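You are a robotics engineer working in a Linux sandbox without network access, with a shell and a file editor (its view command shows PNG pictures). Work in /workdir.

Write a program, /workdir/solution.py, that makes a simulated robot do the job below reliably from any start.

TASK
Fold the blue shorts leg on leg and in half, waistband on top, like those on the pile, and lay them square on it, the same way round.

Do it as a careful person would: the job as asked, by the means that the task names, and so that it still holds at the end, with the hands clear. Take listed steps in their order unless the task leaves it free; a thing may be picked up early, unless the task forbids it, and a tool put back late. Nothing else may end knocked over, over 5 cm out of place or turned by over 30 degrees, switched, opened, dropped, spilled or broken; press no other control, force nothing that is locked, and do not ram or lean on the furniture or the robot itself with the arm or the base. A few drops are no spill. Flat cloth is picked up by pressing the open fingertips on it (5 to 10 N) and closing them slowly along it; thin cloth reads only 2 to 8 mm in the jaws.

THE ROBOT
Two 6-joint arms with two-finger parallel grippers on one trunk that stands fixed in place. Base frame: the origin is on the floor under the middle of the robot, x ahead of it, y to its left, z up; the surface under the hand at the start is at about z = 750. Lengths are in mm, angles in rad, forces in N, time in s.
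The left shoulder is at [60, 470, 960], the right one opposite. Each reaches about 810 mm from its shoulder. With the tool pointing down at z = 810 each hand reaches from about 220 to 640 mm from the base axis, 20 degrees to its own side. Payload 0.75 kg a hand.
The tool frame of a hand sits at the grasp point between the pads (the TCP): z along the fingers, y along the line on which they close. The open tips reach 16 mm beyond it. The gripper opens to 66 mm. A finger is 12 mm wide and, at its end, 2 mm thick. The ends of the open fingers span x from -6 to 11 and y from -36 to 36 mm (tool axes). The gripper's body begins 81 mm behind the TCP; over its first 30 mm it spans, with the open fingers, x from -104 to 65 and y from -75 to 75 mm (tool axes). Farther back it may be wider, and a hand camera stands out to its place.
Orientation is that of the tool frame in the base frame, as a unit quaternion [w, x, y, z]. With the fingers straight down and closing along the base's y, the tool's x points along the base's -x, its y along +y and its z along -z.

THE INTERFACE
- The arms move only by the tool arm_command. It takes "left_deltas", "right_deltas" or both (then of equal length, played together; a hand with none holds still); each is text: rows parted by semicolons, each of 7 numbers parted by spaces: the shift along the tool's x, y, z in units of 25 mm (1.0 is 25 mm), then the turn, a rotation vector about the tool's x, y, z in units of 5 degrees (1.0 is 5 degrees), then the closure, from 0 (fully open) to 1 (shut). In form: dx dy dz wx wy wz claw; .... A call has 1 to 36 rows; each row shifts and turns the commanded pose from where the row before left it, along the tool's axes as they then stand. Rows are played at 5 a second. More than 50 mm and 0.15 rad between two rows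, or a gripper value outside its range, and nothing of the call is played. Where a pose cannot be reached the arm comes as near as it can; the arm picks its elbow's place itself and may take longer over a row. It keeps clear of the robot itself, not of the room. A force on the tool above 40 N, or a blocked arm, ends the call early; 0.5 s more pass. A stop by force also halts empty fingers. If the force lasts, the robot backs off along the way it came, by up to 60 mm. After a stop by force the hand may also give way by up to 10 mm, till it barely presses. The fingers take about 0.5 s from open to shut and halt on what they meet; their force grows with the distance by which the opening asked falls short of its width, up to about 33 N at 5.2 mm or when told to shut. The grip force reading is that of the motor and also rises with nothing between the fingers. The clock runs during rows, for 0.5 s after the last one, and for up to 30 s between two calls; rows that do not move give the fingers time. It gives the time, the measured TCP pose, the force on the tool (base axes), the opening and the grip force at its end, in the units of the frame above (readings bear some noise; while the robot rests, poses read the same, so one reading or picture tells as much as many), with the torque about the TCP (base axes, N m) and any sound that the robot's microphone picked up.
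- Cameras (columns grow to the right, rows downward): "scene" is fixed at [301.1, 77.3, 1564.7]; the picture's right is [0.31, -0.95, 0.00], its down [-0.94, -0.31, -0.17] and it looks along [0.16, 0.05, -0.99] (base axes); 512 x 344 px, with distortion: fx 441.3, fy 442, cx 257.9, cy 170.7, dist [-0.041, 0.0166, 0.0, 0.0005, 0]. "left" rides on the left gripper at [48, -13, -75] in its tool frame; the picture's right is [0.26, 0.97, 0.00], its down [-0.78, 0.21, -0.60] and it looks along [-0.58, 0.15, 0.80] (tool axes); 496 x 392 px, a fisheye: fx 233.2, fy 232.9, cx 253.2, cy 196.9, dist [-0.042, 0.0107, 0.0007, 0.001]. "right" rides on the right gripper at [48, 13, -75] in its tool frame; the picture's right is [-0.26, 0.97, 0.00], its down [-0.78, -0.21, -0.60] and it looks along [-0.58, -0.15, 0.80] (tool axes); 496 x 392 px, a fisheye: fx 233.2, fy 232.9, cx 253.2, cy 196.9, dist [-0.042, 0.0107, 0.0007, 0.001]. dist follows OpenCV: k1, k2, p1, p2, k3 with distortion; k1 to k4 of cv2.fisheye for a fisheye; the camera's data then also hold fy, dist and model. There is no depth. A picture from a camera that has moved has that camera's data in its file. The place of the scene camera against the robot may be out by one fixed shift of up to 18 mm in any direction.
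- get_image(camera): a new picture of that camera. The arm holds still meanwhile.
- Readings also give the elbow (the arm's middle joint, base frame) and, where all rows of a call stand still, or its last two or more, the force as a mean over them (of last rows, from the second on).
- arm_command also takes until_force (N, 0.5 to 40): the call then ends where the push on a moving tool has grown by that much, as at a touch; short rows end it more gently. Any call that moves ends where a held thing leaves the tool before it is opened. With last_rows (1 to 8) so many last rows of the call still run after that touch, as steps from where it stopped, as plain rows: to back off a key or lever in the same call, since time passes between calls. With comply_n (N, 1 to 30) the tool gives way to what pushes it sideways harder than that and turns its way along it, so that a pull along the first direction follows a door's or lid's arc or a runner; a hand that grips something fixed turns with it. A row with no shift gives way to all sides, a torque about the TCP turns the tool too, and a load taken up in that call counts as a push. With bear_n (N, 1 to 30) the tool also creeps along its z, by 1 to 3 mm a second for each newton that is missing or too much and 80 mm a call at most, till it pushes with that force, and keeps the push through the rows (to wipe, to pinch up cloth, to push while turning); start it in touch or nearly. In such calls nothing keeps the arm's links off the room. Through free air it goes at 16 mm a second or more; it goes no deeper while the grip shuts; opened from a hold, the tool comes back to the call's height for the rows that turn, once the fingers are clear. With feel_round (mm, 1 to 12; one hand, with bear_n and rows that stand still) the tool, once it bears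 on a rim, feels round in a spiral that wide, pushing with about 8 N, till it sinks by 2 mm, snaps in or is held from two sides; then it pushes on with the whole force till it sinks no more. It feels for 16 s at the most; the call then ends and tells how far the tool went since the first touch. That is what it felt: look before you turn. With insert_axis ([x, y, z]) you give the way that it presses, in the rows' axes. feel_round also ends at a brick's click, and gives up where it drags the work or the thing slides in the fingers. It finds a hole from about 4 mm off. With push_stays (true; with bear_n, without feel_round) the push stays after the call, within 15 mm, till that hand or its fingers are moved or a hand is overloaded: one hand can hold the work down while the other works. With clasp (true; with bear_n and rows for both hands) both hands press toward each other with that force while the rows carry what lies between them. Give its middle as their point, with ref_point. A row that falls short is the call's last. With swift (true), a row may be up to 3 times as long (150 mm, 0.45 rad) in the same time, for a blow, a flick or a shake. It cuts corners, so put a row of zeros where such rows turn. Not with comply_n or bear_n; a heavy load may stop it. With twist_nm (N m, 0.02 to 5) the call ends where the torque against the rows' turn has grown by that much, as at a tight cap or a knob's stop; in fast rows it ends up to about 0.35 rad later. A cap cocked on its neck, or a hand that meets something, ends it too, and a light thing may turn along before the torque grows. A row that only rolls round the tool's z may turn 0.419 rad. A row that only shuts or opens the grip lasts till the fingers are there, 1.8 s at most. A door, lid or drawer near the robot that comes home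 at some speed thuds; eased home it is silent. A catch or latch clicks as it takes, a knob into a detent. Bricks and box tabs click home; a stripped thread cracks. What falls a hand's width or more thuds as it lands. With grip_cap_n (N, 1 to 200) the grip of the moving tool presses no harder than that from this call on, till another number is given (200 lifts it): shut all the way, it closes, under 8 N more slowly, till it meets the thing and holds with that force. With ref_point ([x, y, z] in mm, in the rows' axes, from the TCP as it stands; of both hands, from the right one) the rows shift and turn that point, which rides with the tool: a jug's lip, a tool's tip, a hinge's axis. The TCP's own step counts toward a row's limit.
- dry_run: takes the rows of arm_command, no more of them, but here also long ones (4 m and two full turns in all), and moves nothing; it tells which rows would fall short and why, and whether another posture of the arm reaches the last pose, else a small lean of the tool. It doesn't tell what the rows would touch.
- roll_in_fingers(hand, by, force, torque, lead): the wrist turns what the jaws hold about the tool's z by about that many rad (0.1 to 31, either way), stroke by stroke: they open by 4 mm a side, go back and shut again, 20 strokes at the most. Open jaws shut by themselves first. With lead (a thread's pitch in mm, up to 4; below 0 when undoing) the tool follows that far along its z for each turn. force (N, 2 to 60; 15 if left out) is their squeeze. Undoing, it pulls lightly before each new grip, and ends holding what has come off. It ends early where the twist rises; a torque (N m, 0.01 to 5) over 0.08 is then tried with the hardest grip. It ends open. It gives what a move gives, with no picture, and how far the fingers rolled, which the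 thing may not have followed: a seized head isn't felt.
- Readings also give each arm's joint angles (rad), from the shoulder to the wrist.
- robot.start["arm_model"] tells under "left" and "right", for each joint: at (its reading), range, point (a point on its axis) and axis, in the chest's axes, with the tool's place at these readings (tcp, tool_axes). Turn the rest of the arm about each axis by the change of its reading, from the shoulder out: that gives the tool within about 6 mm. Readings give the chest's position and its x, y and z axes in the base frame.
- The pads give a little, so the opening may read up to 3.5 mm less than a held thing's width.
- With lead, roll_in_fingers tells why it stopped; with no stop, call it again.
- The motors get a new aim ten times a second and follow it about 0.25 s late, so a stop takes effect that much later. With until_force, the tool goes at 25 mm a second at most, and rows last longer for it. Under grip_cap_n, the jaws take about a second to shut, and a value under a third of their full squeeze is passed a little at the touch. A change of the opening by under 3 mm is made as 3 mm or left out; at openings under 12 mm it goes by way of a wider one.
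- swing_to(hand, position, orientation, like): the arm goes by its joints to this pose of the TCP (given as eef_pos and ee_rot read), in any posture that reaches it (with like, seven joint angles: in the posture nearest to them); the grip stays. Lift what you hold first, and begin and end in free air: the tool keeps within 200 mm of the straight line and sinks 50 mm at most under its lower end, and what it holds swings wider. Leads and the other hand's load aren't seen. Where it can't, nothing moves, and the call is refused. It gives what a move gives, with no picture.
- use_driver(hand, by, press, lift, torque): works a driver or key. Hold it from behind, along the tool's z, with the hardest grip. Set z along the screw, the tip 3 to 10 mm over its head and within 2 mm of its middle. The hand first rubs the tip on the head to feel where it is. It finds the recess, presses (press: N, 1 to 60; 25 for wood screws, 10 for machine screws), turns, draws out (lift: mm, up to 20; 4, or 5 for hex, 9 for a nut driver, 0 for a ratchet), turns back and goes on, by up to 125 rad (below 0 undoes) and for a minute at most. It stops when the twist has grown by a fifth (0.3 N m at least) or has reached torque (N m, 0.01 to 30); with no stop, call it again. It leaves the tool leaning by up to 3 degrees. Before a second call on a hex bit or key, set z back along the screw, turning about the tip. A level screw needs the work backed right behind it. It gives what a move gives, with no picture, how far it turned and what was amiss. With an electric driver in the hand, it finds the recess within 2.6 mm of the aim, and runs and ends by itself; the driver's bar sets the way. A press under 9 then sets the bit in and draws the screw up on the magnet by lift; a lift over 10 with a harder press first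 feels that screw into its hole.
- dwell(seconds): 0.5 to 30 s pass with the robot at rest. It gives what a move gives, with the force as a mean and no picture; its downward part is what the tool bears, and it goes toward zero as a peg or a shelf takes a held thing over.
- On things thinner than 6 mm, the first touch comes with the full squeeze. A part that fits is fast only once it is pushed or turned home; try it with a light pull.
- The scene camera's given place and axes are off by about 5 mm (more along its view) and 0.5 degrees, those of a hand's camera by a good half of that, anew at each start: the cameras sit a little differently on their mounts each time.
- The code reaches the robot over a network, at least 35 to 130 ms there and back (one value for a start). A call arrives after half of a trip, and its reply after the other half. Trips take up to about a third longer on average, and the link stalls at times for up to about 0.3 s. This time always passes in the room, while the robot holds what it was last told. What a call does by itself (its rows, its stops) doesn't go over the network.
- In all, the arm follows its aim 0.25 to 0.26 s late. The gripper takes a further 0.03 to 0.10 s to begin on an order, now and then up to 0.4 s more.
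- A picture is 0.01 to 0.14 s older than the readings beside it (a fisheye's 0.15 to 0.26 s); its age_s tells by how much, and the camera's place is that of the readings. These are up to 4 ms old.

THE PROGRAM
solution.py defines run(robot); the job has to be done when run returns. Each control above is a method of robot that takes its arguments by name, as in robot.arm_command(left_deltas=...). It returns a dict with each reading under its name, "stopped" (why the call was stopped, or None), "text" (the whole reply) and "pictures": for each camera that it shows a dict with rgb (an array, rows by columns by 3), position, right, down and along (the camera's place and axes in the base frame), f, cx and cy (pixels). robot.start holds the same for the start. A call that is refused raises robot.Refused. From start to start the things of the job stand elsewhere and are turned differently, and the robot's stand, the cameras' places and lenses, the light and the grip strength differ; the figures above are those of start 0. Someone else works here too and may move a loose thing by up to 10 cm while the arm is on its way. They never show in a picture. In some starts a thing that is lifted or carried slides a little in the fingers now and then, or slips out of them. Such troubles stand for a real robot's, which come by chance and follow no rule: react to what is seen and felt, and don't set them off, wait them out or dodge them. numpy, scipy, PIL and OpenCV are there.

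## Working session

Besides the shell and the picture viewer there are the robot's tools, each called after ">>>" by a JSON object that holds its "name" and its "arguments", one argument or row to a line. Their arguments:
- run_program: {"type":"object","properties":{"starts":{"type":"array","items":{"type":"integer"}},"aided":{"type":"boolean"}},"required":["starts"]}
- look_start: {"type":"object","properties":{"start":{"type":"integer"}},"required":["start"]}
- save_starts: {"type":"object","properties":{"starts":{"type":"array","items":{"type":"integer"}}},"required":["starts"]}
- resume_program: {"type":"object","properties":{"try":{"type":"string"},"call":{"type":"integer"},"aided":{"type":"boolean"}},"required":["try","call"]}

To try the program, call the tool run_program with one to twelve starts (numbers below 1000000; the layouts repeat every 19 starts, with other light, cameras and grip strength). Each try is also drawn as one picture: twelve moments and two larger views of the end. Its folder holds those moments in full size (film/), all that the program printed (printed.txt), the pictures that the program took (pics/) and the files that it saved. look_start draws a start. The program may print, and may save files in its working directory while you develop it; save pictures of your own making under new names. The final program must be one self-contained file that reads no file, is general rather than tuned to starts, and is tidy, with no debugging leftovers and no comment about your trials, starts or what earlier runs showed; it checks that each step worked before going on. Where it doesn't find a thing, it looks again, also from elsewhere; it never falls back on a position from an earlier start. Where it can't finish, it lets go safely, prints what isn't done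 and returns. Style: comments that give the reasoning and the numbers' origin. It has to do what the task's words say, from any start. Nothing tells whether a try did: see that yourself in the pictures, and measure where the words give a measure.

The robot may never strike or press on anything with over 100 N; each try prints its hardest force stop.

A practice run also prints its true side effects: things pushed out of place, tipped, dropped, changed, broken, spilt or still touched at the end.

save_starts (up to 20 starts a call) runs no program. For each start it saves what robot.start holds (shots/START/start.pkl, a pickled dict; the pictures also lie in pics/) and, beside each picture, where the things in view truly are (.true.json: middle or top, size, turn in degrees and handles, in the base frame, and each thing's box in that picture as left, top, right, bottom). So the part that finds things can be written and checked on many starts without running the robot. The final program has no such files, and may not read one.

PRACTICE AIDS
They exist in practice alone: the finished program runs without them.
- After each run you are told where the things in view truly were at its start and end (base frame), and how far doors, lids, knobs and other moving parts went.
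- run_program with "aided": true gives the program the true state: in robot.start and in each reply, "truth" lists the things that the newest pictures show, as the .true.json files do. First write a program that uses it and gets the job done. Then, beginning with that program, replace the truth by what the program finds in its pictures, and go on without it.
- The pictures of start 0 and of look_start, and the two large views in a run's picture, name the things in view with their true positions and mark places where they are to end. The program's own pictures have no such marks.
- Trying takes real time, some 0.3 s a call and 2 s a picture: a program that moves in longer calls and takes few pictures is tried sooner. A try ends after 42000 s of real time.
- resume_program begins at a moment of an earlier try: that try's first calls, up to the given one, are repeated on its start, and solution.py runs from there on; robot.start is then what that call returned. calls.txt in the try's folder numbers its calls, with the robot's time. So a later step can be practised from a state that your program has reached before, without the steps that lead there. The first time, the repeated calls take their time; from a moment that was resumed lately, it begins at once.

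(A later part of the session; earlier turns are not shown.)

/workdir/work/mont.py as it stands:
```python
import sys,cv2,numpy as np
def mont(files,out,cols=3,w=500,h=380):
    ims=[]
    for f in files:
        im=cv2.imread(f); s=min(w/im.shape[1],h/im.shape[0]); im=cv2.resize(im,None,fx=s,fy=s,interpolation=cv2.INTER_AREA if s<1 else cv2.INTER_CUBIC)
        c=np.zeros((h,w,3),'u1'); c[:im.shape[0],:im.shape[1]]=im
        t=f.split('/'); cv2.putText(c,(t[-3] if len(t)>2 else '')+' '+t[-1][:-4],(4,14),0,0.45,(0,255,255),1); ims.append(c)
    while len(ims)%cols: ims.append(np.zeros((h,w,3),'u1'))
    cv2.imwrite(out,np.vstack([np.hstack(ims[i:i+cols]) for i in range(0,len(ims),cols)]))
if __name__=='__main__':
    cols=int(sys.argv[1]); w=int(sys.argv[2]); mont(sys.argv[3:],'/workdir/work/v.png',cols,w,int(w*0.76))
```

View /workdir/work/v.png

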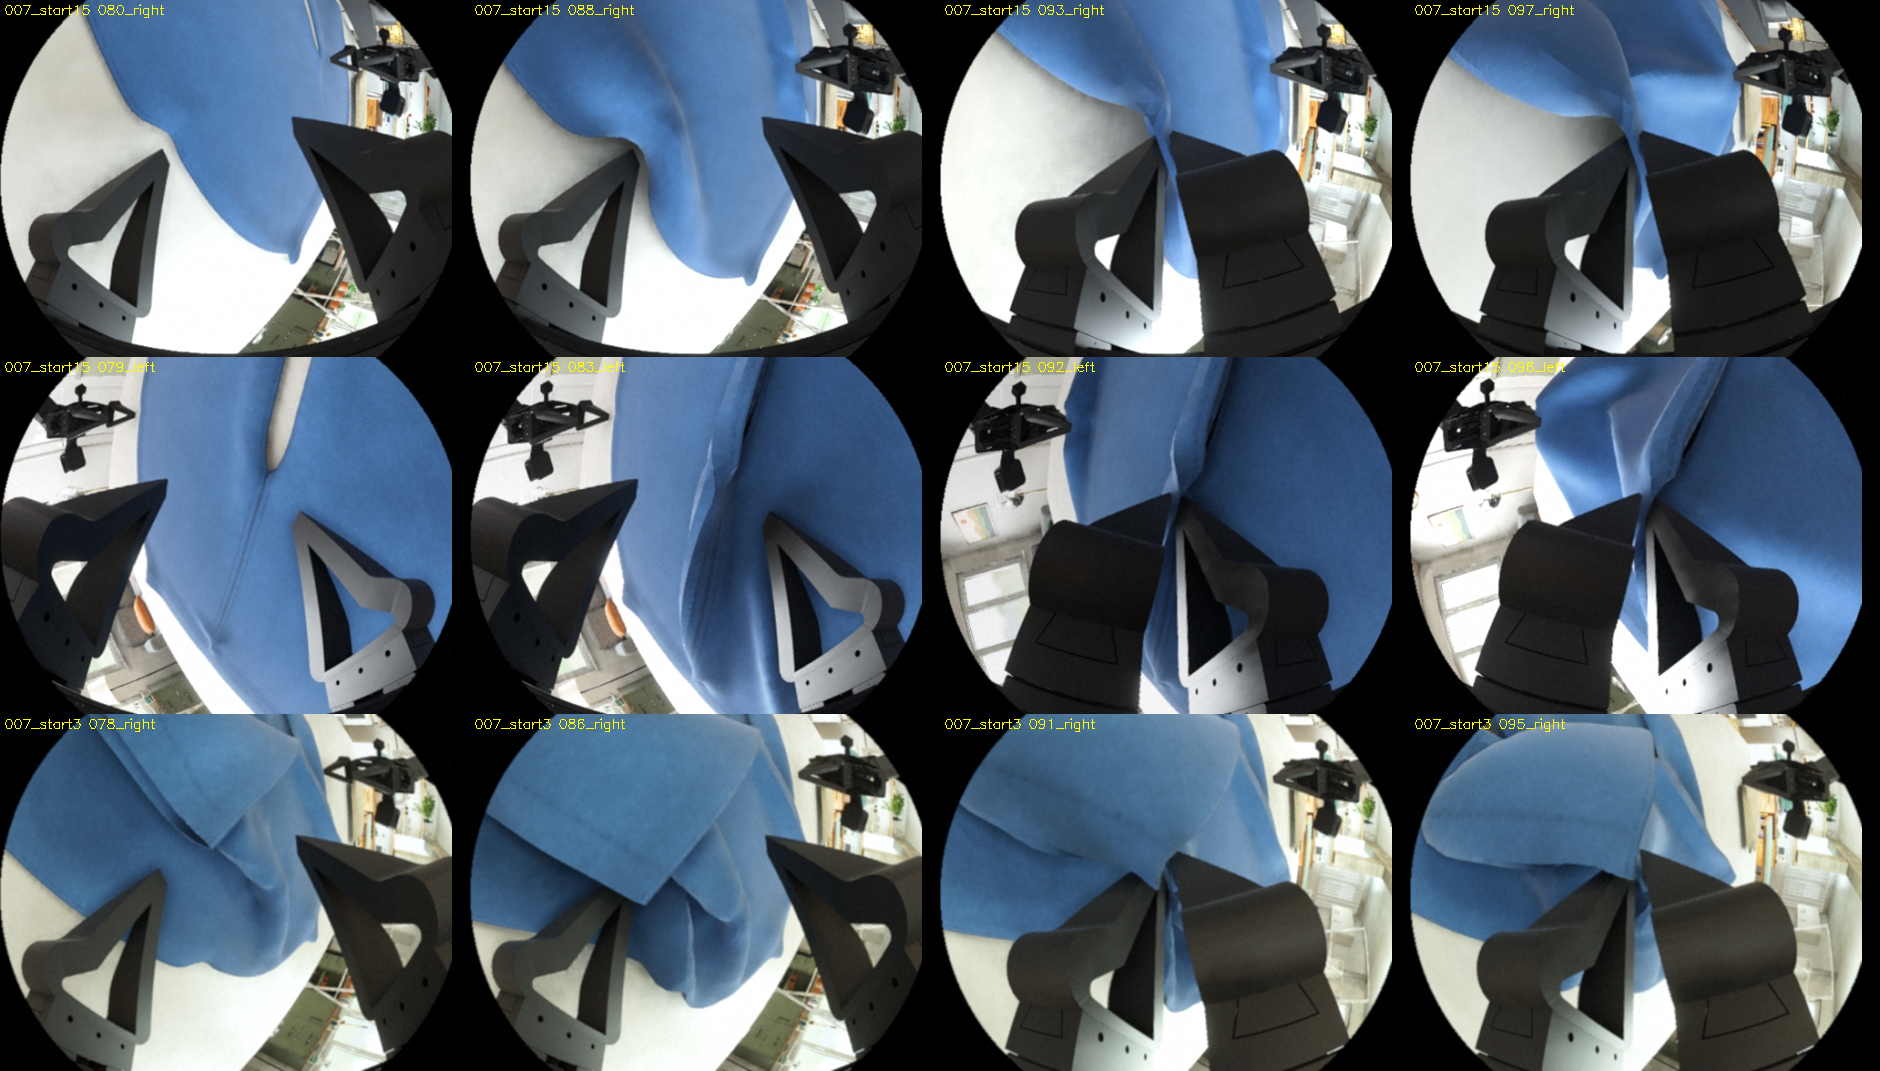

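```bash
cd /workdir; cat src/a_core.py
```

```text
import cv2
import numpy as np
from scipy.ndimage import distance_transform_edt, map_coordinates
from scipy.optimize import least_squares
from scipy.spatial.transform import Rotation

TABLE = 750.0        # height of the table top
CLOTH = 754.0        # height at which the outline of flat cloth shows
TIP = 16.0           # the fingertips reach this far beyond the TCP
WRIST = 216.0        # fingertips to wrist centre
ARM_SPAN = 585.0     # shoulder to wrist centre: 606 when stretched, less a margin
UP = np.array([0.0, 0.0, 1.0])
HANDS = ('left', 'right')


class Trouble(Exception):
    """A step did not work."""


# ---------------------------------------------------------------- geometry

def turn(vector):
    """Rotation matrix of a rotation vector in rad."""
    return cv2.Rodrigues(np.asarray(vector, float))[0]


def turn_between(a, b):
    """Rotation vector, in the axes of a, that takes orientation a to b."""
    return Rotation.from_matrix(a.T @ b).as_rotvec()


def heading(degrees):
    a = np.radians(degrees)
    return np.array([np.cos(a), np.sin(a), 0.0])


def bearing(vector):
    return float(np.degrees(np.arctan2(vector[1], vector[0])))


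def at_height(point, z):
    return np.array([point[0], point[1], z], float)


def orient(yaw=0.0, lean=0.0, toward=0.0):
    """Fingers down, closing across the heading `yaw`, their tips then leant toward `toward`."""
    return turn(np.radians(lean) * heading(toward - 90)) @ turn(np.radians(yaw) * UP) @ np.diag([-1.0, 1.0, -1.0])


class Frame:
    """A place on the table: u runs along the heading `yaw`, v to the left of it."""

    def __init__(self, x, y, yaw):
        self.origin, self.yaw = np.array([x, y, 0.0]), float(yaw)
        self.u, self.v = heading(yaw), heading(yaw + 90)

    def point(self, u, v, z=CLOTH):
        return self.origin + u * self.u + v * self.v + z * UP

    def local(self, points):
        return (np.asarray(points)[..., :2] - self.origin[:2]) @ np.array([self.u[:2], self.v[:2]]).T

    def values(self):
        return np.array([self.origin[0], self.origin[1], self.yaw])


# -------------------------------------------------------------------- arms

class Arm:
    """Kinematics of one arm, and the difference between its readings and where it truly is.

    That difference is modelled as six joint offsets (degrees) and one shift (mm), which are
    measured at every start. Poses are pairs (point between the fingertips, orientation).
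    """
    JOINTS = [0, 1, 3, 4, 5, 6]   # the third of the seven listed joints is fixed

    def __init__(self, name, start):
        model = start['arm_model'][name]
        chest, axes = np.array(start['chest position']), np.array(start['chest axes'])
        self.name = name
        self.points = chest + np.array(model['point'])[self.JOINTS] @ axes
        self.axes = np.array(model['axis'])[self.JOINTS] @ axes
        self.tool = (np.array(model['tool_axes']) @ axes).T
        self.tip = chest + np.array(model['tcp']) @ axes + TIP * self.tool[:, 2]
        self.zero = np.array(model['at'])[self.JOINTS]
        self.limits = np.array(model['range'])[self.JOINTS].T
        self.shoulder = self.points[1]
        self.offsets = np.zeros(9)
        self.read(start)
        self.command = self.reading
        self.claw = float(np.clip(1 - self.gap / 66, 0, 1))

    def read(self, reply):
        w, x, y, z = reply[self.name + '_ee_rot']
        rotation = Rotation.from_quat([x, y, z, w]).as_matrix()
        self.reading = (np.array(reply[self.name + '_eef_pos']) + TIP * rotation[:, 2], rotation)
        self.joints = np.array(reply[self.name + '_joint angles'])[self.JOINTS]
        self.gap = reply[self.name + '_finger_gap']
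        self.squeeze = reply[self.name + '_finger_force']
        self.force = np.array(reply[self.name + '_ft_force'])
        self.torque = np.array(reply[self.name + '_ft_torque'])

    def chain(self, joints):
        """Fingertip pose and its Jacobian (per rad) at these joint angles."""
        points, axes = np.vstack([self.points, self.tip]), np.vstack([self.axes, self.tool.T])
        for i, angle in enumerate(joints - self.zero):
            rotation = turn(axes[i] / np.linalg.norm(axes[i]) * angle)
            points[i + 1:] = points[i] + (points[i + 1:] - points[i]) @ rotation.T
            axes[i + 1:] = axes[i + 1:] @ rotation.T
        return points[6], axes[6:].T, np.vstack([np.cross(axes[:6], points[6] - points[:6]).T, axes[:6].T])

    def solve(self, pose, joints):
        """Joint angles for a pose, by damped Newton steps from `joints`."""
        weight = np.array([1, 1, 1, 300, 300, 300])
        for _ in range(40):
            tip, rotation, jacobian = self.chain(joints)
            miss = np.r_[pose[0] - tip, rotation @ turn_between(rotation, pose[1])] * weight
            jacobian = jacobian * weight[:, None]
            step = np.linalg.solve(jacobian.T @ jacobian + 400 * np.eye(6), jacobian.T @ miss)
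            joints = np.clip(joints + step / max(1, np.abs(step).max() / 0.3), *self.limits)
            if np.abs(step).max() < 0.003:
                break
        return joints

    def sensitivity(self, joints):
        """How the nine offsets shift (mm) and turn (degrees) the fingertips."""
        jacobian = self.chain(joints)[2]
        jacobian[:3] *= np.pi / 180
        return np.c_[jacobian, np.eye(6)[:, :3]]

    def pose(self):
        """Where the hand truly is."""
        error = self.sensitivity(self.joints) @ self.offsets
        return self.reading[0] + error[:3], turn(np.radians(error[3:])) @ self.reading[1]

    def as_read(self, pose, joints):
        """The reading, and the joint angles, at which the hand truly has this pose."""
        reading = pose
        for _ in range(2):
            joints = self.solve(reading, joints)
            error = self.sensitivity(joints) @ self.offsets
            reading = (pose[0] - error[:3], turn(-np.radians(error[3:])) @ pose[1])
        return reading, joints

    def reaches(self, tip, rotation, span=ARM_SPAN):
        return np.linalg.norm(tip - WRIST * rotation[:, 2] - self.shoulder) < span

    def outstretched(self, tip, yaw, span=ARM_SPAN - 10):
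        """Pose at `tip` that leans away from the shoulder no more than reach demands."""
        tip = np.asarray(tip, float)
        for lean in range(0, 66):
            rotation = orient(yaw, lean, bearing(tip - self.shoulder))
            if self.reaches(tip, rotation, span):
                break
        return tip, rotation

    def level(self, tip, yaw):
        """Pose at `tip` with both fingertips at one height, or None where there is none."""
        toward = yaw if heading(yaw) @ (tip - self.shoulder) > 0 else yaw + 180
        for lean in range(0, 42, 2):
            rotation = orient(yaw, lean, toward)
            if self.reaches(tip, rotation):
                return np.asarray(tip, float), rotation
        return None


class Hands:
    """Moves the two arms through true poses."""

    def __init__(self, robot):
        self.robot = robot
        self.arms = {name: Arm(name, robot.start) for name in HANDS}
        self.time = robot.start['t']

    def __getitem__(self, name):
        return self.arms[name]

    def play(self, paths, **options):
        """Plays rows (tip, orientation, closure) given as readings; tells why it stopped, if so."""
        for first in range(0, len(next(iter(paths.values()))), 36):
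            texts = {}
            for name, path in paths.items():
                arm, rows = self[name], []
                for tip, rotation, arm.claw in path[first:first + 36]:
                    old_tip, old = arm.command
                    shift = old.T @ (tip - old_tip - TIP * (rotation - old)[:, 2]) / 25
                    rows.append(' '.join('%.4f' % v for v in (*shift, *np.degrees(turn_between(old, rotation)) / 5, arm.claw)))
                    arm.command = (tip, rotation)
                texts[name + '_deltas'] = '; '.join(rows)
            reply = self.robot.arm_command(**texts, **options)
            self.time = reply['t']
            for arm in self.arms.values():
                arm.read(reply)
            if reply['stopped']:
                for name in paths:
                    self[name].command = self[name].reading
                return reply['stopped']
        return None

    def follow(self, ways, step=44.0, hold=0, **options):
        """Straight moves through waypoints given as readings; the hands pass theirs together."""
        last = {name: (*self[name].command, self[name].claw) for name in ways}
        paths = {name: [] for name in ways}
        for goals in zip(*ways.values()):
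            spins = [turn_between(last[name][1], goal[1]) for name, goal in zip(ways, goals)]
            # Rows may be 50 mm and 0.15 rad long.
            rows = max(max(np.linalg.norm(goal[0] - last[name][0]) / step, np.linalg.norm(spin) / 0.14)
                       for name, goal, spin in zip(ways, goals, spins))
            rows = max(1, int(np.ceil(rows)))
            for name, goal, spin in zip(ways, goals, spins):
                tip, rotation, claw = last[name]
                last[name] = (goal[0], goal[1], goal[2] if len(goal) > 2 else claw)
                paths[name] += [(tip + (goal[0] - tip) * s, rotation @ turn(spin * s), claw + (last[name][2] - claw) * s)
                                for s in np.arange(1, rows + 1) / rows]
        return self.play({name: path + path[-1:] * hold for name, path in paths.items()}, **options)

    def move(self, ways, **options):
        """Like follow, through true poses (tip, orientation[, closure])."""
        readings = {}
        for name, way in ways.items():
            joints, readings[name] = self[name].joints, []
            for goal in way:
                reading, joints = self[name].as_read(goal[:2], joints)
                readings[name].append((*reading, *goal[2:]))
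        return self.follow(readings, **options)

    def shift(self, shifts, claw=None, **options):
        """Moves hands by these vectors from where they are told to be."""
        return self.follow({name: [(self[name].command[0] + by, self[name].command[1], self[name].claw if claw is None else claw)]
                            for name, by in shifts.items()}, **options)

    def settle(self, poses, tolerance=2.0, tries=3):
        """Friction leaves the hand up to 10 mm off its command: aim past by what is missing."""
        for _ in range(tries):
            ways = {}
            for name, (tip, rotation) in poses.items():
                arm = self[name]
                now = arm.pose()
                miss, spin = tip - now[0], turn_between(now[1], rotation)
                if np.linalg.norm(miss * [1, 1, 0.5]) > tolerance or np.linalg.norm(spin) > 0.02:
                    ways[name] = [(arm.command[0] + miss * min(1, 25 / np.linalg.norm(miss)), arm.command[1] @ turn(spin))]
            if not ways:
                return
            self.follow(ways)

    def resync(self, *names):
        """After contact the command is not known exactly; in free air it is near the reading."""
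        for name in names:
            self[name].command = self[name].reading

    def bear(self, name, closures, force):
        """Presses straight down with that force, for one still row per closure."""
        arm = self[name]
        before = arm.reading[0]
        self.play({name: [(*arm.command, closure) for closure in closures]},
                  bear_n=force, insert_axis=[float(v) for v in arm.command[1].T @ -UP])
        # The soft arm presses with its command about 1.2 mm per newton below the hand.
        arm.command = (at_height(arm.command[0], arm.reading[0][2] - 1.2 * force), arm.command[1])
        return before[2] - arm.reading[0][2]
```

```bash
cd /workdir; cat src/b_vision.py; cat work/dbg.py
```

```text
# ------------------------------------------------------------------ vision

def sample(image, pixels):
    return map_coordinates(image, [pixels[..., 1], pixels[..., 0]], order=1, mode='constant')


class View:
    """A picture, with its camera placed as the present calibration has it."""

    def __init__(self, picture, mount):
        self.picture, self.mount = picture, mount
        self.rgb = np.asarray(picture['rgb'], np.float32)
        self.given = (np.array(picture['position'], float), np.array([picture[k] for k in ('right', 'down', 'along')], float))
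        self.focal, self.centre = np.array([picture['f'], picture['fy']]), np.array([picture['cx'], picture['cy']])
        if isinstance(mount, Arm):
            self.pivot, self.sensitivity = mount.reading[0], mount.sensitivity(mount.joints)
        else:
            self.pivot, self.sensitivity = self.given[0], np.eye(6)
        red, blue = self.rgb[..., 0], self.rgb[..., 2]
        # Blue cloth gives about 0.4 here, the table about 0 and the beige pile about -0.15.
        self.tint = (blue - red) / (blue + red + 20)
        self.edge_rays = self.rays(np.array(self.blue_edge()))

    def camera(self, offsets=None):
        error = self.sensitivity @ (self.mount.offsets if offsets is None else offsets)
        rotation = turn(np.radians(error[3:]))
        return self.pivot + error[:3] + rotation @ (self.given[0] - self.pivot), self.given[1] @ rotation.T

    def distort(self, rays):
        k, (x, y, z) = self.picture['dist'], np.moveaxis(rays, -1, 0)
        if self.picture['model'] == 'fisheye':
            r = np.maximum(np.hypot(x, y), 1e-9)
            angle = np.arctan2(r, z)
            t = angle * angle
            scale = angle * (1 + t * (k[0] + t * (k[1] + t * (k[2] + t * k[3])))) / r
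            return np.stack([x * scale, y * scale], -1)
        x, y = x / np.maximum(z, 1e-6), y / np.maximum(z, 1e-6)
        t = np.minimum(x * x + y * y, 1.5)
        scale = 1 + t * (k[0] + t * (k[1] + t * k[4]))
        return np.stack([x * scale + 2 * k[2] * x * y + k[3] * (t + 2 * x * x),
                         y * scale + 2 * k[3] * x * y + k[2] * (t + 2 * y * y)], -1)

    def rays(self, pixels):
        """Directions, in the camera's axes, in which these pixels look."""
        wanted = (pixels - self.centre) / self.focal
        guess = wanted
        for _ in range(8):
            r = np.maximum(np.linalg.norm(guess, axis=-1, keepdims=True), 1e-9)
            angle = r if self.picture['model'] == 'fisheye' else np.arctan(r)
            rays = np.concatenate([guess / r * np.sin(angle), np.cos(angle)], -1)
            guess = guess + wanted - self.distort(rays)
        return rays

    def pixels(self, points):
        position, axes = self.camera()
        return self.distort((points - position) @ axes.T) * self.focal + self.centre

    def ground(self, rays, z, offsets=None):
        """Where rays meet the level plane at z."""
        position, axes = self.camera(offsets)
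        rays = rays @ axes
        return position + rays * ((z - position[2]) / np.minimum(rays[..., 2:], -0.05))

    def blue_edge(self):
        """Pixels where blue cloth meets something light, and their neighbours one pixel outward."""
        red, blue = self.rgb[..., 0], self.rgb[..., 2]
        cloth = (self.tint > 0.25) & (blue > 45)
        table = (np.abs(self.tint) < 0.12) & (self.rgb.min(2) > 80)
        if cloth.sum() < 200 or table.sum() < 200:
            return np.zeros((2, 0, 2))
        # This measure is zero on the table, lit or shaded, and linear across a blurred edge.
        excess = cv2.GaussianBlur(blue - float(np.median(blue[table] / red[table])) * red, (0, 0), 0.7)
        level = 0.45 * np.median(excess[cloth])
        contours = cv2.findContours((excess > level).astype(np.uint8), cv2.RETR_LIST, cv2.CHAIN_APPROX_NONE)[0]
        pixels = np.vstack([c[::3, 0] for c in contours if len(c) > 40] + [np.zeros((0, 2), int)])
        slope = np.stack([sample(g, pixels) for g in np.gradient(excess)[::-1]], -1)
        steep = np.linalg.norm(slope, axis=1, keepdims=True) + 1e-6
        out = -slope / steep
        pixels = pixels + out * np.clip((sample(excess, pixels)[:, None] - level) / steep, 0, 1.5)
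        # Edges against the black fingers and arms are not the cloth's own.
        own = ((sample(red, pixels + 4 * out) > sample(red, pixels - 4 * out) + 20) & (steep[:, 0] > level / 5)
               & (sample(self.tint, pixels + 5 * out) < 0.15) & (sample(self.tint, pixels - 4 * out) > 0.22))
        return pixels[own], pixels[own] + out[own]

    def edge(self, z=CLOTH, offsets=None):
        """The cloth's edge on the plane at z, with each point's uncertainty in mm."""
        points, beside = self.ground(self.edge_rays, z, offsets)
        return points, np.hypot(1.5, np.linalg.norm(points - beside, axis=1))

    def colours(self, points):
        """Colours seen at these points; black outside the picture."""
        pixels = self.pixels(points)
        return np.stack([sample(self.rgb[..., i], pixels) for i in range(3)], -1)


class SceneMount:
    """The fixed camera's error: a shift (mm) and a turn (degrees)."""
    offsets = np.zeros(6)


class Outline:
    """A polygon in (u, v) with its signed distance map."""

    def __init__(self, corners):
        self.corners = np.array(corners, float)
        self.low = self.corners.min(0) - 150
        mask = np.zeros(np.ceil(self.corners.max(0) + 150 - self.low).astype(int), np.uint8)
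        cv2.fillPoly(mask, [np.round((self.corners - self.low)[:, ::-1] * 8).astype(np.int32)], 1, shift=3)
        self.map = np.where(mask, 1 - distance_transform_edt(mask), distance_transform_edt(1 - mask))

    def distance(self, uv):
        return map_coordinates(self.map, np.moveaxis(uv - self.low, -1, 0), order=1, mode='nearest')


# One half of the flat shorts, measured in pictures: u from the hems to the waist, v from the
# centre seam. The points run from the crotch round the hem and the hip to the waist.
HALF = [(193, 0), (191, 6), (186, 11), (178, 15), (160, 19), (100, 25), (0, 35), (0, 319), (20, 319), (100, 312),
        (160, 306), (177, 303), (193, 291), (200, 289), (240, 285), (280, 277), (320, 264), (360, 248), (400, 228),
        (430, 213), (445, 203), (486, 201), (483, 120), (483, 0)]
FLAT = Outline(HALF + [(u, -v) for u, v in HALF[-2:0:-1]])


def blue_and_bare(colours):
    """Which colours are blue cloth, and which surely are not (the black robot is neither)."""
    tint = (colours[..., 2] - colours[..., 0]) / (colours[..., 2] + colours[..., 0] + 20)
    return (tint > 0.22) & (colours[..., 2] > 40), (tint < 0.15) & (colours.max(-1) > 90)


def search(views, outline, around, spread):
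    """Coarse pose of an outline: the one that agrees best with the blue area, within `spread`."""
    grid = np.stack(np.meshgrid(np.arange(100, 950, 12.0), np.arange(-650, 950, 12.0), [CLOTH]), -1).reshape(-1, 3)
    votes = np.zeros(len(grid))
    for view in views:
        blue, bare = blue_and_bare(view.colours(grid))
        position = view.camera()[0]
        votes += (blue * 1.0 - bare) * ((position[2] - CLOTH) / np.linalg.norm(grid - position, axis=1) > 0.4)
    grid, votes = grid[votes != 0], np.sign(votes[votes != 0])
    best, spread = around.values(), np.array(spread, float)
    for _ in range(4):
        tries = best + np.stack(np.meshgrid(*[np.linspace(-1, 1, 7)] * 3), -1).reshape(-1, 3) * spread
        best = max(tries, key=lambda pose: votes @ (outline.distance(Frame(*pose).local(grid)) < 0))
        spread = spread / 2.5
    return Frame(*best)


def calibrate(views, shorts):
    """Fits the flat shorts' pose and the errors of the arms and the scene camera to the outline seen.

    Returns the pose and each view's median misfit, in units of its uncertainty.
    """
    mounts = list(dict.fromkeys(view.mount for view in views))
    # Spread of the errors: degrees per joint and mm for an arm; mm and degrees for the scene camera.
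    spreads = [[1, 1.5, 1.5, 2.5, 1.5, 3.5, 7, 7, 7] if isinstance(m, Arm) else [10, 10, 10, 0.5, 0.5, 0.5] for m in mounts]
    cuts = np.cumsum([3] + [len(s) for s in spreads])[:-1]

    def misfits(x):
        pose, *parts = np.split(x, cuts)
        frame, found = Frame(*pose), []
        for view in views:
            points, blur = view.edge(CLOTH, parts[mounts.index(view.mount)])
            found.append(FLAT.distance(frame.local(points)) / blur)
        return found

    def residuals(x, scale):
        parts = np.split(x, cuts)[1:]
        # Neighbouring edge points err alike, so about ten of them count as one measurement.
        misfit = np.concatenate(misfits(x))
        misfit = np.sign(misfit) * scale * np.sqrt(np.log1p((misfit / scale) ** 2) / 10)
        # The fingertips themselves are only some millimetres off, however the joints share the error.
        tips = [view.sensitivity[:3] @ parts[mounts.index(view.mount)] / 15 for view in views if isinstance(view.mount, Arm)]
        return np.concatenate([misfit, x[3:] / np.concatenate(spreads), *tips])

    x = np.concatenate([shorts.values()] + [m.offsets for m in mounts])
    for scale in (8.0, 3.0, 1.0):
        x = least_squares(residuals, x, args=(scale,), max_nfev=15).x
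    for mount, part in zip(mounts, np.split(x, cuts)[1:]):
        mount.offsets = part
    return Frame(*x[:3]), [np.median(np.abs(m)) if len(m) else 0.0 for m in misfits(x)]


def fit(views, outline, frame, keep, z=CLOTH):
    """Refines an outline's pose on those edge points whose (u, v) pass `keep`.

    Returns the pose and the (u, v) of the points that agree with it.
    """
    points, blur = (np.concatenate(part) for part in zip(*(view.edge(z) for view in views)))
    for scale in (8.0, 3.0, 1.0):
        uv = frame.local(points)
        used = keep(*uv.T) & (np.abs(outline.distance(uv)) < 60)
        if used.sum() < 15:
            return frame, uv[:0]
        frame = Frame(*least_squares(lambda pose: outline.distance(Frame(*pose).local(points[used])) / blur[used],
                                     frame.values(), loss='cauchy', f_scale=scale).x)
    uv = frame.local(points[used])
    return frame, uv[np.abs(outline.distance(uv)) < 2 * blur[used]]


import time, pickle
np.set_printoptions(precision=1, suppress=True, linewidth=200)
T0 = time.time()
def show(job, tag, names=HANDS):
    for n in names:
        a = job.hands[n]; p, R = a.pose()
        print(f"{tag} t={job.hands.time:.1f} real={time.time()-T0:.0f} {n} tip={p} off={a.reading[0]-a.command[0]} z={R[:,2]*57.3} F={a.force} T={a.torque.tolist()} gap={a.gap} sq={a.squeeze}", flush=True)
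def snap(job, tag, cams=('scene',)):
    for c in cams:
        r = job.robot.get_image(camera=c)
        if c == 'scene':
            for t in r.get('truth') or []:
                if 'own_corners' in t: print('   ', tag, 'own', t['own_corners'], 'neck', t['neck'], 'top', t['top_z'])
                else: print('   ', tag, t['name'], t['centre'], t['yaw'])
def which(robot):
    return tuple(int(v) for v in [t for t in robot.start['truth'] if 'own_corners' in t][0]['centre'][:2])
def keep_state(job, name, **more):
    pickle.dump(dict(offsets={n: job.hands[n].offsets for n in HANDS}, scene=job.scene.offsets, **more), open(name + '.pkl', 'wb'))
    print('STATE', name, {n: np.round(job.hands[n].offsets, 2).tolist() for n in HANDS}, np.round(job.scene.offsets, 2).tolist(), more)
```

```bash
cd /workdir; cat work/e5.py; cat work/fake.py; cat work/mk.sh; cat work/seq.py; ls runs work
```

```text
FOLDED_ONCE = Outline([(u, -v) for u, v in HALF])

class Job:
    def __init__(self, robot):
        self.robot, self.hands, self.scene = robot, Hands(robot), SceneMount()

    def look(self, camera):
        return View(self.robot.get_image(camera=camera)['pictures'][camera], self.scene if camera == 'scene' else self.hands[camera])

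    def survey(self):
        hands = self.hands
        views = [View(p, self.scene if c == 'scene' else hands[c]) for c, p in self.robot.start['pictures'].items()]
        shorts, _ = calibrate(views, search(views, FLAT, Frame(250, 0, 0), (150, 250, 40)))
        for u, v, z in ((170, 150, 1000), (30, 150, 870)):
            hands.move({n: [(*hands[n].outstretched(shorts.point(u, s * v, z), shorts.yaw), 0)] for n, s in zip(HANDS, (1, -1))}, hold=1)
            views += [self.look(n) for n in HANDS]
        shorts, misfit = calibrate(views, shorts)
        print('shorts', shorts.values(), np.round(misfit, 2).tolist(), [hands[n].sensitivity(hands[n].joints) @ hands[n].offsets for n in HANDS])
        return shorts

    def hover(self, poses, height, claw, exact=True):
        hands = self.hands
        hands.move({n: [(p + (height + 30) * UP, R, claw), (p + height * UP, R)] for n, (p, R) in poses.items()})
        if exact:
            hands.settle({n: (p + height * UP, R) for n, (p, R) in poses.items()})

    def touch(self, name, force):
        arm = self.hands[name]
        for _ in range(3):
            if self.hands.bear(name, [arm.claw] * 6, force) < 6 or arm.pose()[0][2] < CLOTH + 1: break
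        show(self, 'touch', [name])

    def shut(self, name, force=6):
        self.hands.bear(name, np.linspace(0, 1, 9)[1:], force); show(self, 'shut', [name])

    def rise(self, names, height=60, claw=None):
        self.hands.shift({n: height * UP for n in names}, claw); self.hands.resync(*names)

    def close_gap(self, shorts):
        hands = self.hands
        dy = min(0, 70 - shorts.point(45, 0)[1])
        self.hover({n: hands[n].outstretched(shorts.point(50, s * 160), shorts.yaw) for n, s in zip(HANDS, (1, -1))}, 12, 1, False)
        for n in HANDS: self.touch(n, 4)
        hands.shift({n: (dy - s * 32) * shorts.v for n, s in zip(HANDS, (1, -1))}, step=15); show(self, 'slid')
        self.rise(HANDS, 70, None)
        return Frame(*shorts.point(0, dy)[:2], shorts.yaw)

    def find_hem(self, shorts, views):
        pts = np.vstack([v.edge()[0] for v in views]); uv = shorts.local(pts)
        inner = uv[(np.abs(uv[:, 0] - 50) < 30) & (np.abs(uv[:, 1]) < 50)]
        hem = uv[(np.abs(uv[:, 0]) < 25) & (np.abs(np.abs(uv[:, 1]) - 70) < 40)]
        print('inner v', np.sort(inner[:, 1])[::3], 'hem', [np.median(hem[hem[:, 1] * s > 0, 0]) for s in (1, -1)])
        v = np.mean(np.percentile(inner[:, 1], [15, 85])) if len(inner) > 5 else 0
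        return shorts.point(45 + (np.median(hem[:, 0]) if len(hem) else 0), v)

    def first_fold(self, shorts):
        hands = self.hands; L, R = hands['left'], hands['right']
        moved = self.close_gap(shorts)
        hands.move({'left': [(*L.outstretched(shorts.point(200, 280, 900), 0), 1)], 'right': [(*R.outstretched(moved.point(25, 0, 810), shorts.yaw), 0)]}, hold=1)
        snap(self, 'gap'); H = self.find_hem(moved, [self.look('right')]); print('H', H)
        W0 = shorts.point(435, 0); yaw = bearing(W0 - H)
        pose = R.level(H, shorts.yaw) or (H, orient(shorts.yaw)); self.hover({'right': pose}, 12, 0); show(self, 'overH', ['right']); snap(self, 'overH', ['right'])
        self.touch('right', 6); self.shut('right'); snap(self, 'H', ['right', 'scene'])
        H = R.pose()[0]
        for psi in range(20, 60, 2):
            W = H + 390 * heading(psi)
            if L.reaches(W, orient(psi, 20, psi), 570): break
        print('psi', psi)
        P = shorts.point(400, 165)
        self.hover({'left': L.outstretched(P, 0)}, 12, 1, False); self.touch('left', 4)
        start = L.outstretched(P, 0); below = L.command[0][2] - L.reading[0][2] + L.pose()[0][2] - P[2]
        angs = np.linspace(0, psi - yaw, 7)[1:]
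        hands.move({'left': [L.outstretched(H + turn(np.radians(a) * UP) @ at_height(P - H, 0) + (P[2] - H[2] + below) * UP, a) for a in angs],
                    'right': [(H + 8 * UP, turn(np.radians(a) * UP) @ pose[1]) for a in angs]}, step=35); show(self, 'dragged')
        self.rise(['left'], 70)
        seat = Frame(*(H - 45 * heading(psi))[:2], psi)
        hands.move({'left': [(*L.outstretched(seat.point(360, 20, 900), psi), 0)]}, hold=1)
        view = self.look('left'); snap(self, 'dragged')
        seat, uv = fit([view], FLAT, seat, lambda u, v: u > 330); print('seat', seat.values(), len(uv), 'neck', seat.point(483, 0))
        W = seat.point(435, 0); pose = L.level(W, seat.yaw); print('W', W, np.linalg.norm(W - H))
        self.hover({'left': pose}, 12, 0); show(self, 'overW', ['left']); snap(self, 'overW', ['left'])
        self.touch('left', 6); self.shut('left'); snap(self, 'W', ['left', 'scene'])
        span = 392
        def both(W, psi, drop=0):
            return {'left': L.outstretched(W, psi), 'right': R.outstretched(W - span * heading(psi) + drop * UP, psi)}
        def go(seq, **kw):
            seq = [both(*s) for s in seq]; hands.move({n: [s[n] for s in seq] for n in HANDS}, **kw)
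        W = L.pose()[0]; H = R.pose()[0]; psi0 = bearing(W - H)
        Ws, psis = np.array([680, 40, 1030.]), 32
        go([(W + 60 * UP, psi0)]); show(self, 'lift'); hands.resync(*HANDS)
        go([(W + 60 * UP + (Ws - W - 60 * UP) * s, psi0 + (psis - psi0) * s, 20 * s) for s in np.linspace(0, 1, 6)[1:]]); show(self, 'top'); snap(self, 'top', ['scene', 'left', 'right'])
        seq = []; W = Ws.copy(); n = 8
        for k in range(1, n + 1):
            s = k / n; psi = psis - 15 * s; W = W + 215 / n * heading(psi + 90 + 1)
            seq.append((at_height(W, 770 + 260 * (1 - s) + 15 * np.sin(np.pi * s)), psi, 20 * (1 - s)))
        go(seq[:4]); show(self, 'mid'); snap(self, 'mid'); go(seq[4:]); show(self, 'down'); snap(self, 'down')
        hands.shift({n: 0 * UP for n in HANDS}, 0.5); self.rise(HANDS, 90)
        return Frame(*(seq[-1][0] - 435 * heading(12) + 30 * heading(102))[:2], 12)

    def park(self):
        self.hands.move({'left': [([300, 400, 1030], orient(0, -15, 0), 0)], 'right': [([300, -250, 1030], orient(0, -15, 0), 0)]}, hold=1)

    def second_fold(self, piece, kind):
        hands = self.hands; L, R = hands['left'], hands['right']
        hands.move({n: [(*hands[n].outstretched(piece.point(150, v, 950), piece.yaw), 0)] for n, v in zip(HANDS, (60, -300))}, hold=1)
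        views = [self.look(n) for n in HANDS]
        piece = search(views, FOLDED_ONCE, piece, (60, 60, 15)); piece, uv = fit(views, FOLDED_ONCE, piece, lambda u, v: u > -100, 757)
        print('piece', piece.values(), len(uv), sum(v.edge_rays.shape[1] for v in views))
        keep_state(self, 'piece', piece=piece.values().tolist())
        a = piece.yaw; out = {'left': 1, 'right': -1}; edge = {'left': piece.point(208, 0), 'right': piece.point(208, -288)}
        if kind == 'a':
            yaws = {n: 90 * out[n] for n in HANDS}
            poses = {n: hands[n].level(edge[n] - out[n] * 28 * piece.v, a + yaws[n]) for n in HANDS}; lean = 0
        elif kind == 'b':
            yaws = {n: 0 for n in HANDS}
            poses = {n: hands[n].level(edge[n] - out[n] * 20 * piece.v, a) for n in HANDS}; lean = 45
        else:
            yaws = {n: 0 for n in HANDS}; lean = 52; poses = {}
            for n in HANDS:
                Q = orient(a, lean, a - 90 * out[n]); low = at_height(edge[n] + out[n] * 14 * piece.v, 751)
                poses[n] = (low + 34 * Q[:, 1] * np.sign(Q[2, 1]), Q); print('scoop reach', n, np.linalg.norm(poses[n][0] - WRIST * Q[:, 2] - hands[n].shoulder))
        self.hover(poses, 14, 0); show(self, 'overP'); snap(self, 'overP', ['scene', 'left', 'right'])
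        for n in HANDS:
            if kind == 'c':
                hands.bear(n, [0] * 8, 3); show(self, 'touch', [n])
                hands.shift({n: -out[n] * 50 * piece.v}, step=8); show(self, 'under', [n]); snap(self, 'under', [n])
                Q = hands[n].command[1]; hands.shift({n: -12 * Q[:, 1] * np.sign(Q[2, 1]) + 4 * UP}, 1, step=3, hold=2); show(self, 'shut', [n])
            else:
                self.touch(n, 6); self.shut(n)
        snap(self, 'gripped', ['scene', 'left', 'right'])
        tips = {n: hands[n].pose()[0] for n in HANDS}; mid = (tips['left'] + tips['right']) / 2; half = np.linalg.norm(tips['left'] - mid) + (6 if kind == 'b' else 0)
        def pose(n, mid, psi):
            tip = mid + out[n] * half * heading(psi + 90)
            if lean:
                Q = orient(psi + yaws[n], lean, psi - 90 * out[n])
                return tip, Q
            return hands[n].outstretched(tip, psi + yaws[n])
        def go(seq, **kw): hands.move({n: [pose(n, *s) for s in seq] for n in HANDS}, **kw)
        go([(mid + 60 * UP, a)]); hands.resync(*HANDS); show(self, 'lift'); snap(self, 'lift', ['scene', 'left', 'right'])
        top = np.array([520, 100, 1065.]); end = np.array([250, 100, 775.])
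        go([(at_height(mid, 950), a), (top, 0)]); show(self, 'top2'); snap(self, 'top2', ['scene', 'left', 'right'])
        seq = [(top + (end - top) * s + 20 * np.sin(np.pi * s) * UP, 0) for s in np.linspace(0, 1, 9)[1:]]
        go(seq[:4]); snap(self, 'mid2'); go(seq[4:]); show(self, 'down2'); snap(self, 'down2', ['scene', 'left', 'right'])
        hands.shift({n: 0 * UP for n in HANDS}, 0.6)
        if lean: hands.shift({n: 45 * out[n] * heading(90) + 10 * UP for n in HANDS})
        self.rise(HANDS, 90); self.park(); snap(self, 'end', ['scene', 'left', 'right'])

def push_test(job, c):
    job.survey(); job.park(); hands = job.hands; L = hands['left']
    t = [t for t in job.robot.start['truth'] if 'beige' in t['name']]
    P = Frame(375, 459, -2) if c == (494, -110) else Frame(402, 630, 1)
    for y in (0, 120):
        hands.move({'left': [(P.point(-90, y, 1000), orient(0, 0, 0), 0)]}, hold=1); snap(job, 'pile', ['left', 'scene'])
    keep_state(job, 'pile')
    tip = P.point(0, 185, 757); R = orient(80)
    hands.move({'left': [(tip + 80 * UP, R, 0), (tip + 20 * UP, R)]}); hands.settle({'left': (tip + 3 * UP, R)}); snap(job, 'beside', ['left'])
    for k in range(3):
        print(hands.shift({'left': -30 * P.v}, step=10, until_force=20)); show(job, 'push', ['left']); snap(job, 'push', ['left', 'scene'])
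    hands.shift({'left': 20 * P.v}); job.rise(['left'], 100)
    job.hover({'left': (P.point(0, -20, 782), R)}, 12, 0); hands.bear('left', [0] * 8, 6); show(job, 'top', ['left'])
    hands.shift({'left': 50 * P.v}, step=10); show(job, 'topslide', ['left']); job.rise(['left'], 100); job.park(); snap(job, 'end', ['left', 'scene'])

def run(robot):
    job = Job(robot); c = which(robot)
    if c in ((494, -110), (436, 56)):
        return push_test(job, c)
    kind = {(462, 64): 'a', (431, 17): 'a', (452, 56): 'b', (449, -97): 'b', (498, 135): 'c', (432, 2): 'c'}[c]
    snap(job, 'start'); shorts = job.survey()
    piece = job.first_fold(shorts); job.park(); snap(job, 'folded', ['scene', 'left', 'right'])
    job.second_fold(piece, kind)
"""kinematic stand-in for catching coding errors and unreachable poses"""
import pickle,json,sys,numpy as np
from scipy.spatial.transform import Rotation as Rot
class Fake:
    class Refused(Exception): pass
    def __init__(s,n,ns):
        s.start=pickle.load(open(f'/workdir/shots/{n}/start.pkl','rb')); s.start['truth']=json.load(open(f'/workdir/shots/{n}/pics/000_scene.true.json'))['things']
        s.ns=ns; s.arm={h:ns['Arm'](h,s.start) for h in ('left','right')}; s.st=dict(s.start); s.t=0
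        s.cmd={h:(np.array(s.start[h+'_eef_pos']),a.reading[1]) for h,a in s.arm.items()}
        s.p0=dict(s.start['pictures']); s.c0=dict(s.cmd)
    def arm_command(s,**k):
        for h in s.arm:
            if h+'_deltas' not in k: continue
            p,R=s.cmd[h]; a=s.arm[h]; rows=[list(map(float,r.split())) for r in k[h+'_deltas'].split(';')]; worst=0; jump=0
            for r in rows:
                assert np.linalg.norm(r[:3])*25<=50 and np.radians(np.linalg.norm(r[3:6])*5)<=0.15 and 0<=r[6]<=1,r
                p=p+R@np.array(r[:3])*25; R=R@Rot.from_rotvec(np.radians(np.array(r[3:6])*5)).as_matrix()
                q=a.solve((p+16*R[:,2],R),a.joints); jump=max(jump,np.abs(q-a.joints).max()); a.joints=q; worst=max(worst,np.linalg.norm(a.chain(q)[0]-p-16*R[:,2]))
            if 'bear_n' in k: p=p.copy(); p[2]=752-16*R[2,2]+34*abs(R[2,1])*(1-r[6])
            if worst>4 or jump>0.45: print('   !! short',h,round(worst),'jump',round(jump,2),p.round(),a.joints.round(2))
            s.cmd[h]=(p-([0,0,1.2*k['bear_n']] if 'bear_n' in k else np.zeros(3)),R); x,y,z,w=Rot.from_matrix(R).as_quat()
            s.st.update({h+'_eef_pos':p,h+'_ee_rot':[w,x,y,z],h+'_joint angles':np.insert(a.joints,2,0),h+'_finger_gap':max(4,66*(1-r[6]))})
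        s.t+=0.2*len(rows)+0.6; s.st['t']=s.t; s.st['stopped']=None; return s.st
    def get_image(s,camera): return dict(s.st,pictures={camera:s.p0[camera]})
if __name__=='__main__':
    ns={}; exec(compile(open('/workdir/solution.py').read(),'solution.py','exec'),ns)
    if len(sys.argv)>2: exec(sys.argv[2],ns)
    ns['run'](Fake(int(sys.argv[1]),ns))
#!/bin/sh
cd /workdir; cat src/a_core.py src/b_vision.py work/dbg.py "$@" > solution.py; python -m py_compile solution.py
import sys,glob,os
sys.path.insert(0,'/workdir/work')
from mont import mont
# seq.py cam idx,idx.. width runs...
cam=sys.argv[1]; idx=[int(i) for i in sys.argv[2].split(',')]; w=int(sys.argv[3]); fs=[]
for r in sys.argv[4:]:
    l=sorted(glob.glob(f'/workdir/runs/{r}/pics/*_{cam}.png')); fs+=[l[min(i,len(l)-1)] for i in idx]
mont(fs,'/workdir/work/v.png',len(idx),w,int(w*(0.675 if cam=='scene' else 0.79)))
runs:
002_start1
003_start8
004_start15
004_start2
004_start3
004_start7
005_start14
005_start15
005_start2
005_start7
005_start8
005_start9
006_start14
006_start2
006_start3
006_start8
007_start1
007_start14
007_start15
007_start2
007_start3
007_start7
007_start8
007_start9

work:
all0.png
all1.png
all2.png
cal.py
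cal2.py
cal3.py
cal4.py
cal5.py
caldata.pkl
calfit.pkl
dbg.py
e1.py
e2.py
e3.py
e4.py
e5.py
edgepts.npy
fake.py
geo.py
lib0.py
mk.sh
mont.py
seq.py
t1.py
tmpl.py
tv.py
v.png
v2.png
```

View /workdir/start0/pics/000_scene.png

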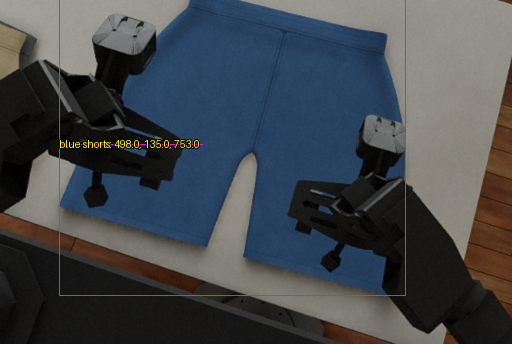

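>>> {"name": "look_start", "arguments": {
  "start": 8
}}

```text
t: 0.0
left_eef_pos: [346.1, 235.0, 1046.4]
left_ee_rot: [-0.009, 0.002, 1.0, 0.007]
left_ft_force: [-0.1, -0.2, -0.3]
left_ft_torque: [0.03, 0.01, 0.02]
left_finger_gap: 66.0
left_finger_force: 0.0
left_joint angles: [0.688, 0.051, 0.0, 1.553, 0.0, 1.559, 0.684]
left_elbow: [117.9, 421.9, 1257.1]
right_eef_pos: [341.2, -87.9, 978.7]
right_ee_rot: [-0.007, -0.003, 1.0, -0.01]
right_ft_force: [0.2, -0.4, -0.1]
right_ft_torque: [-0.01, 0.04, -0.04]
right_finger_gap: 66.0
right_finger_force: 0.1
right_joint angles: [0.937, 0.436, 0.0, 1.23, 0.0, 1.499, 0.93]
right_elbow: [166.9, -324.1, 1206.9]
chest position: [0.0, 0.0, 960.0]
chest axes: [[1.0, 0.0, 0.0], [0.0, 1.0, 0.0], [0.0, 0.0, 1.0]]
pictures: runs/008_start8/pics/000_scene.png, runs/008_start8/pics/000_right.png, runs/008_start8/pics/000_left.png
```

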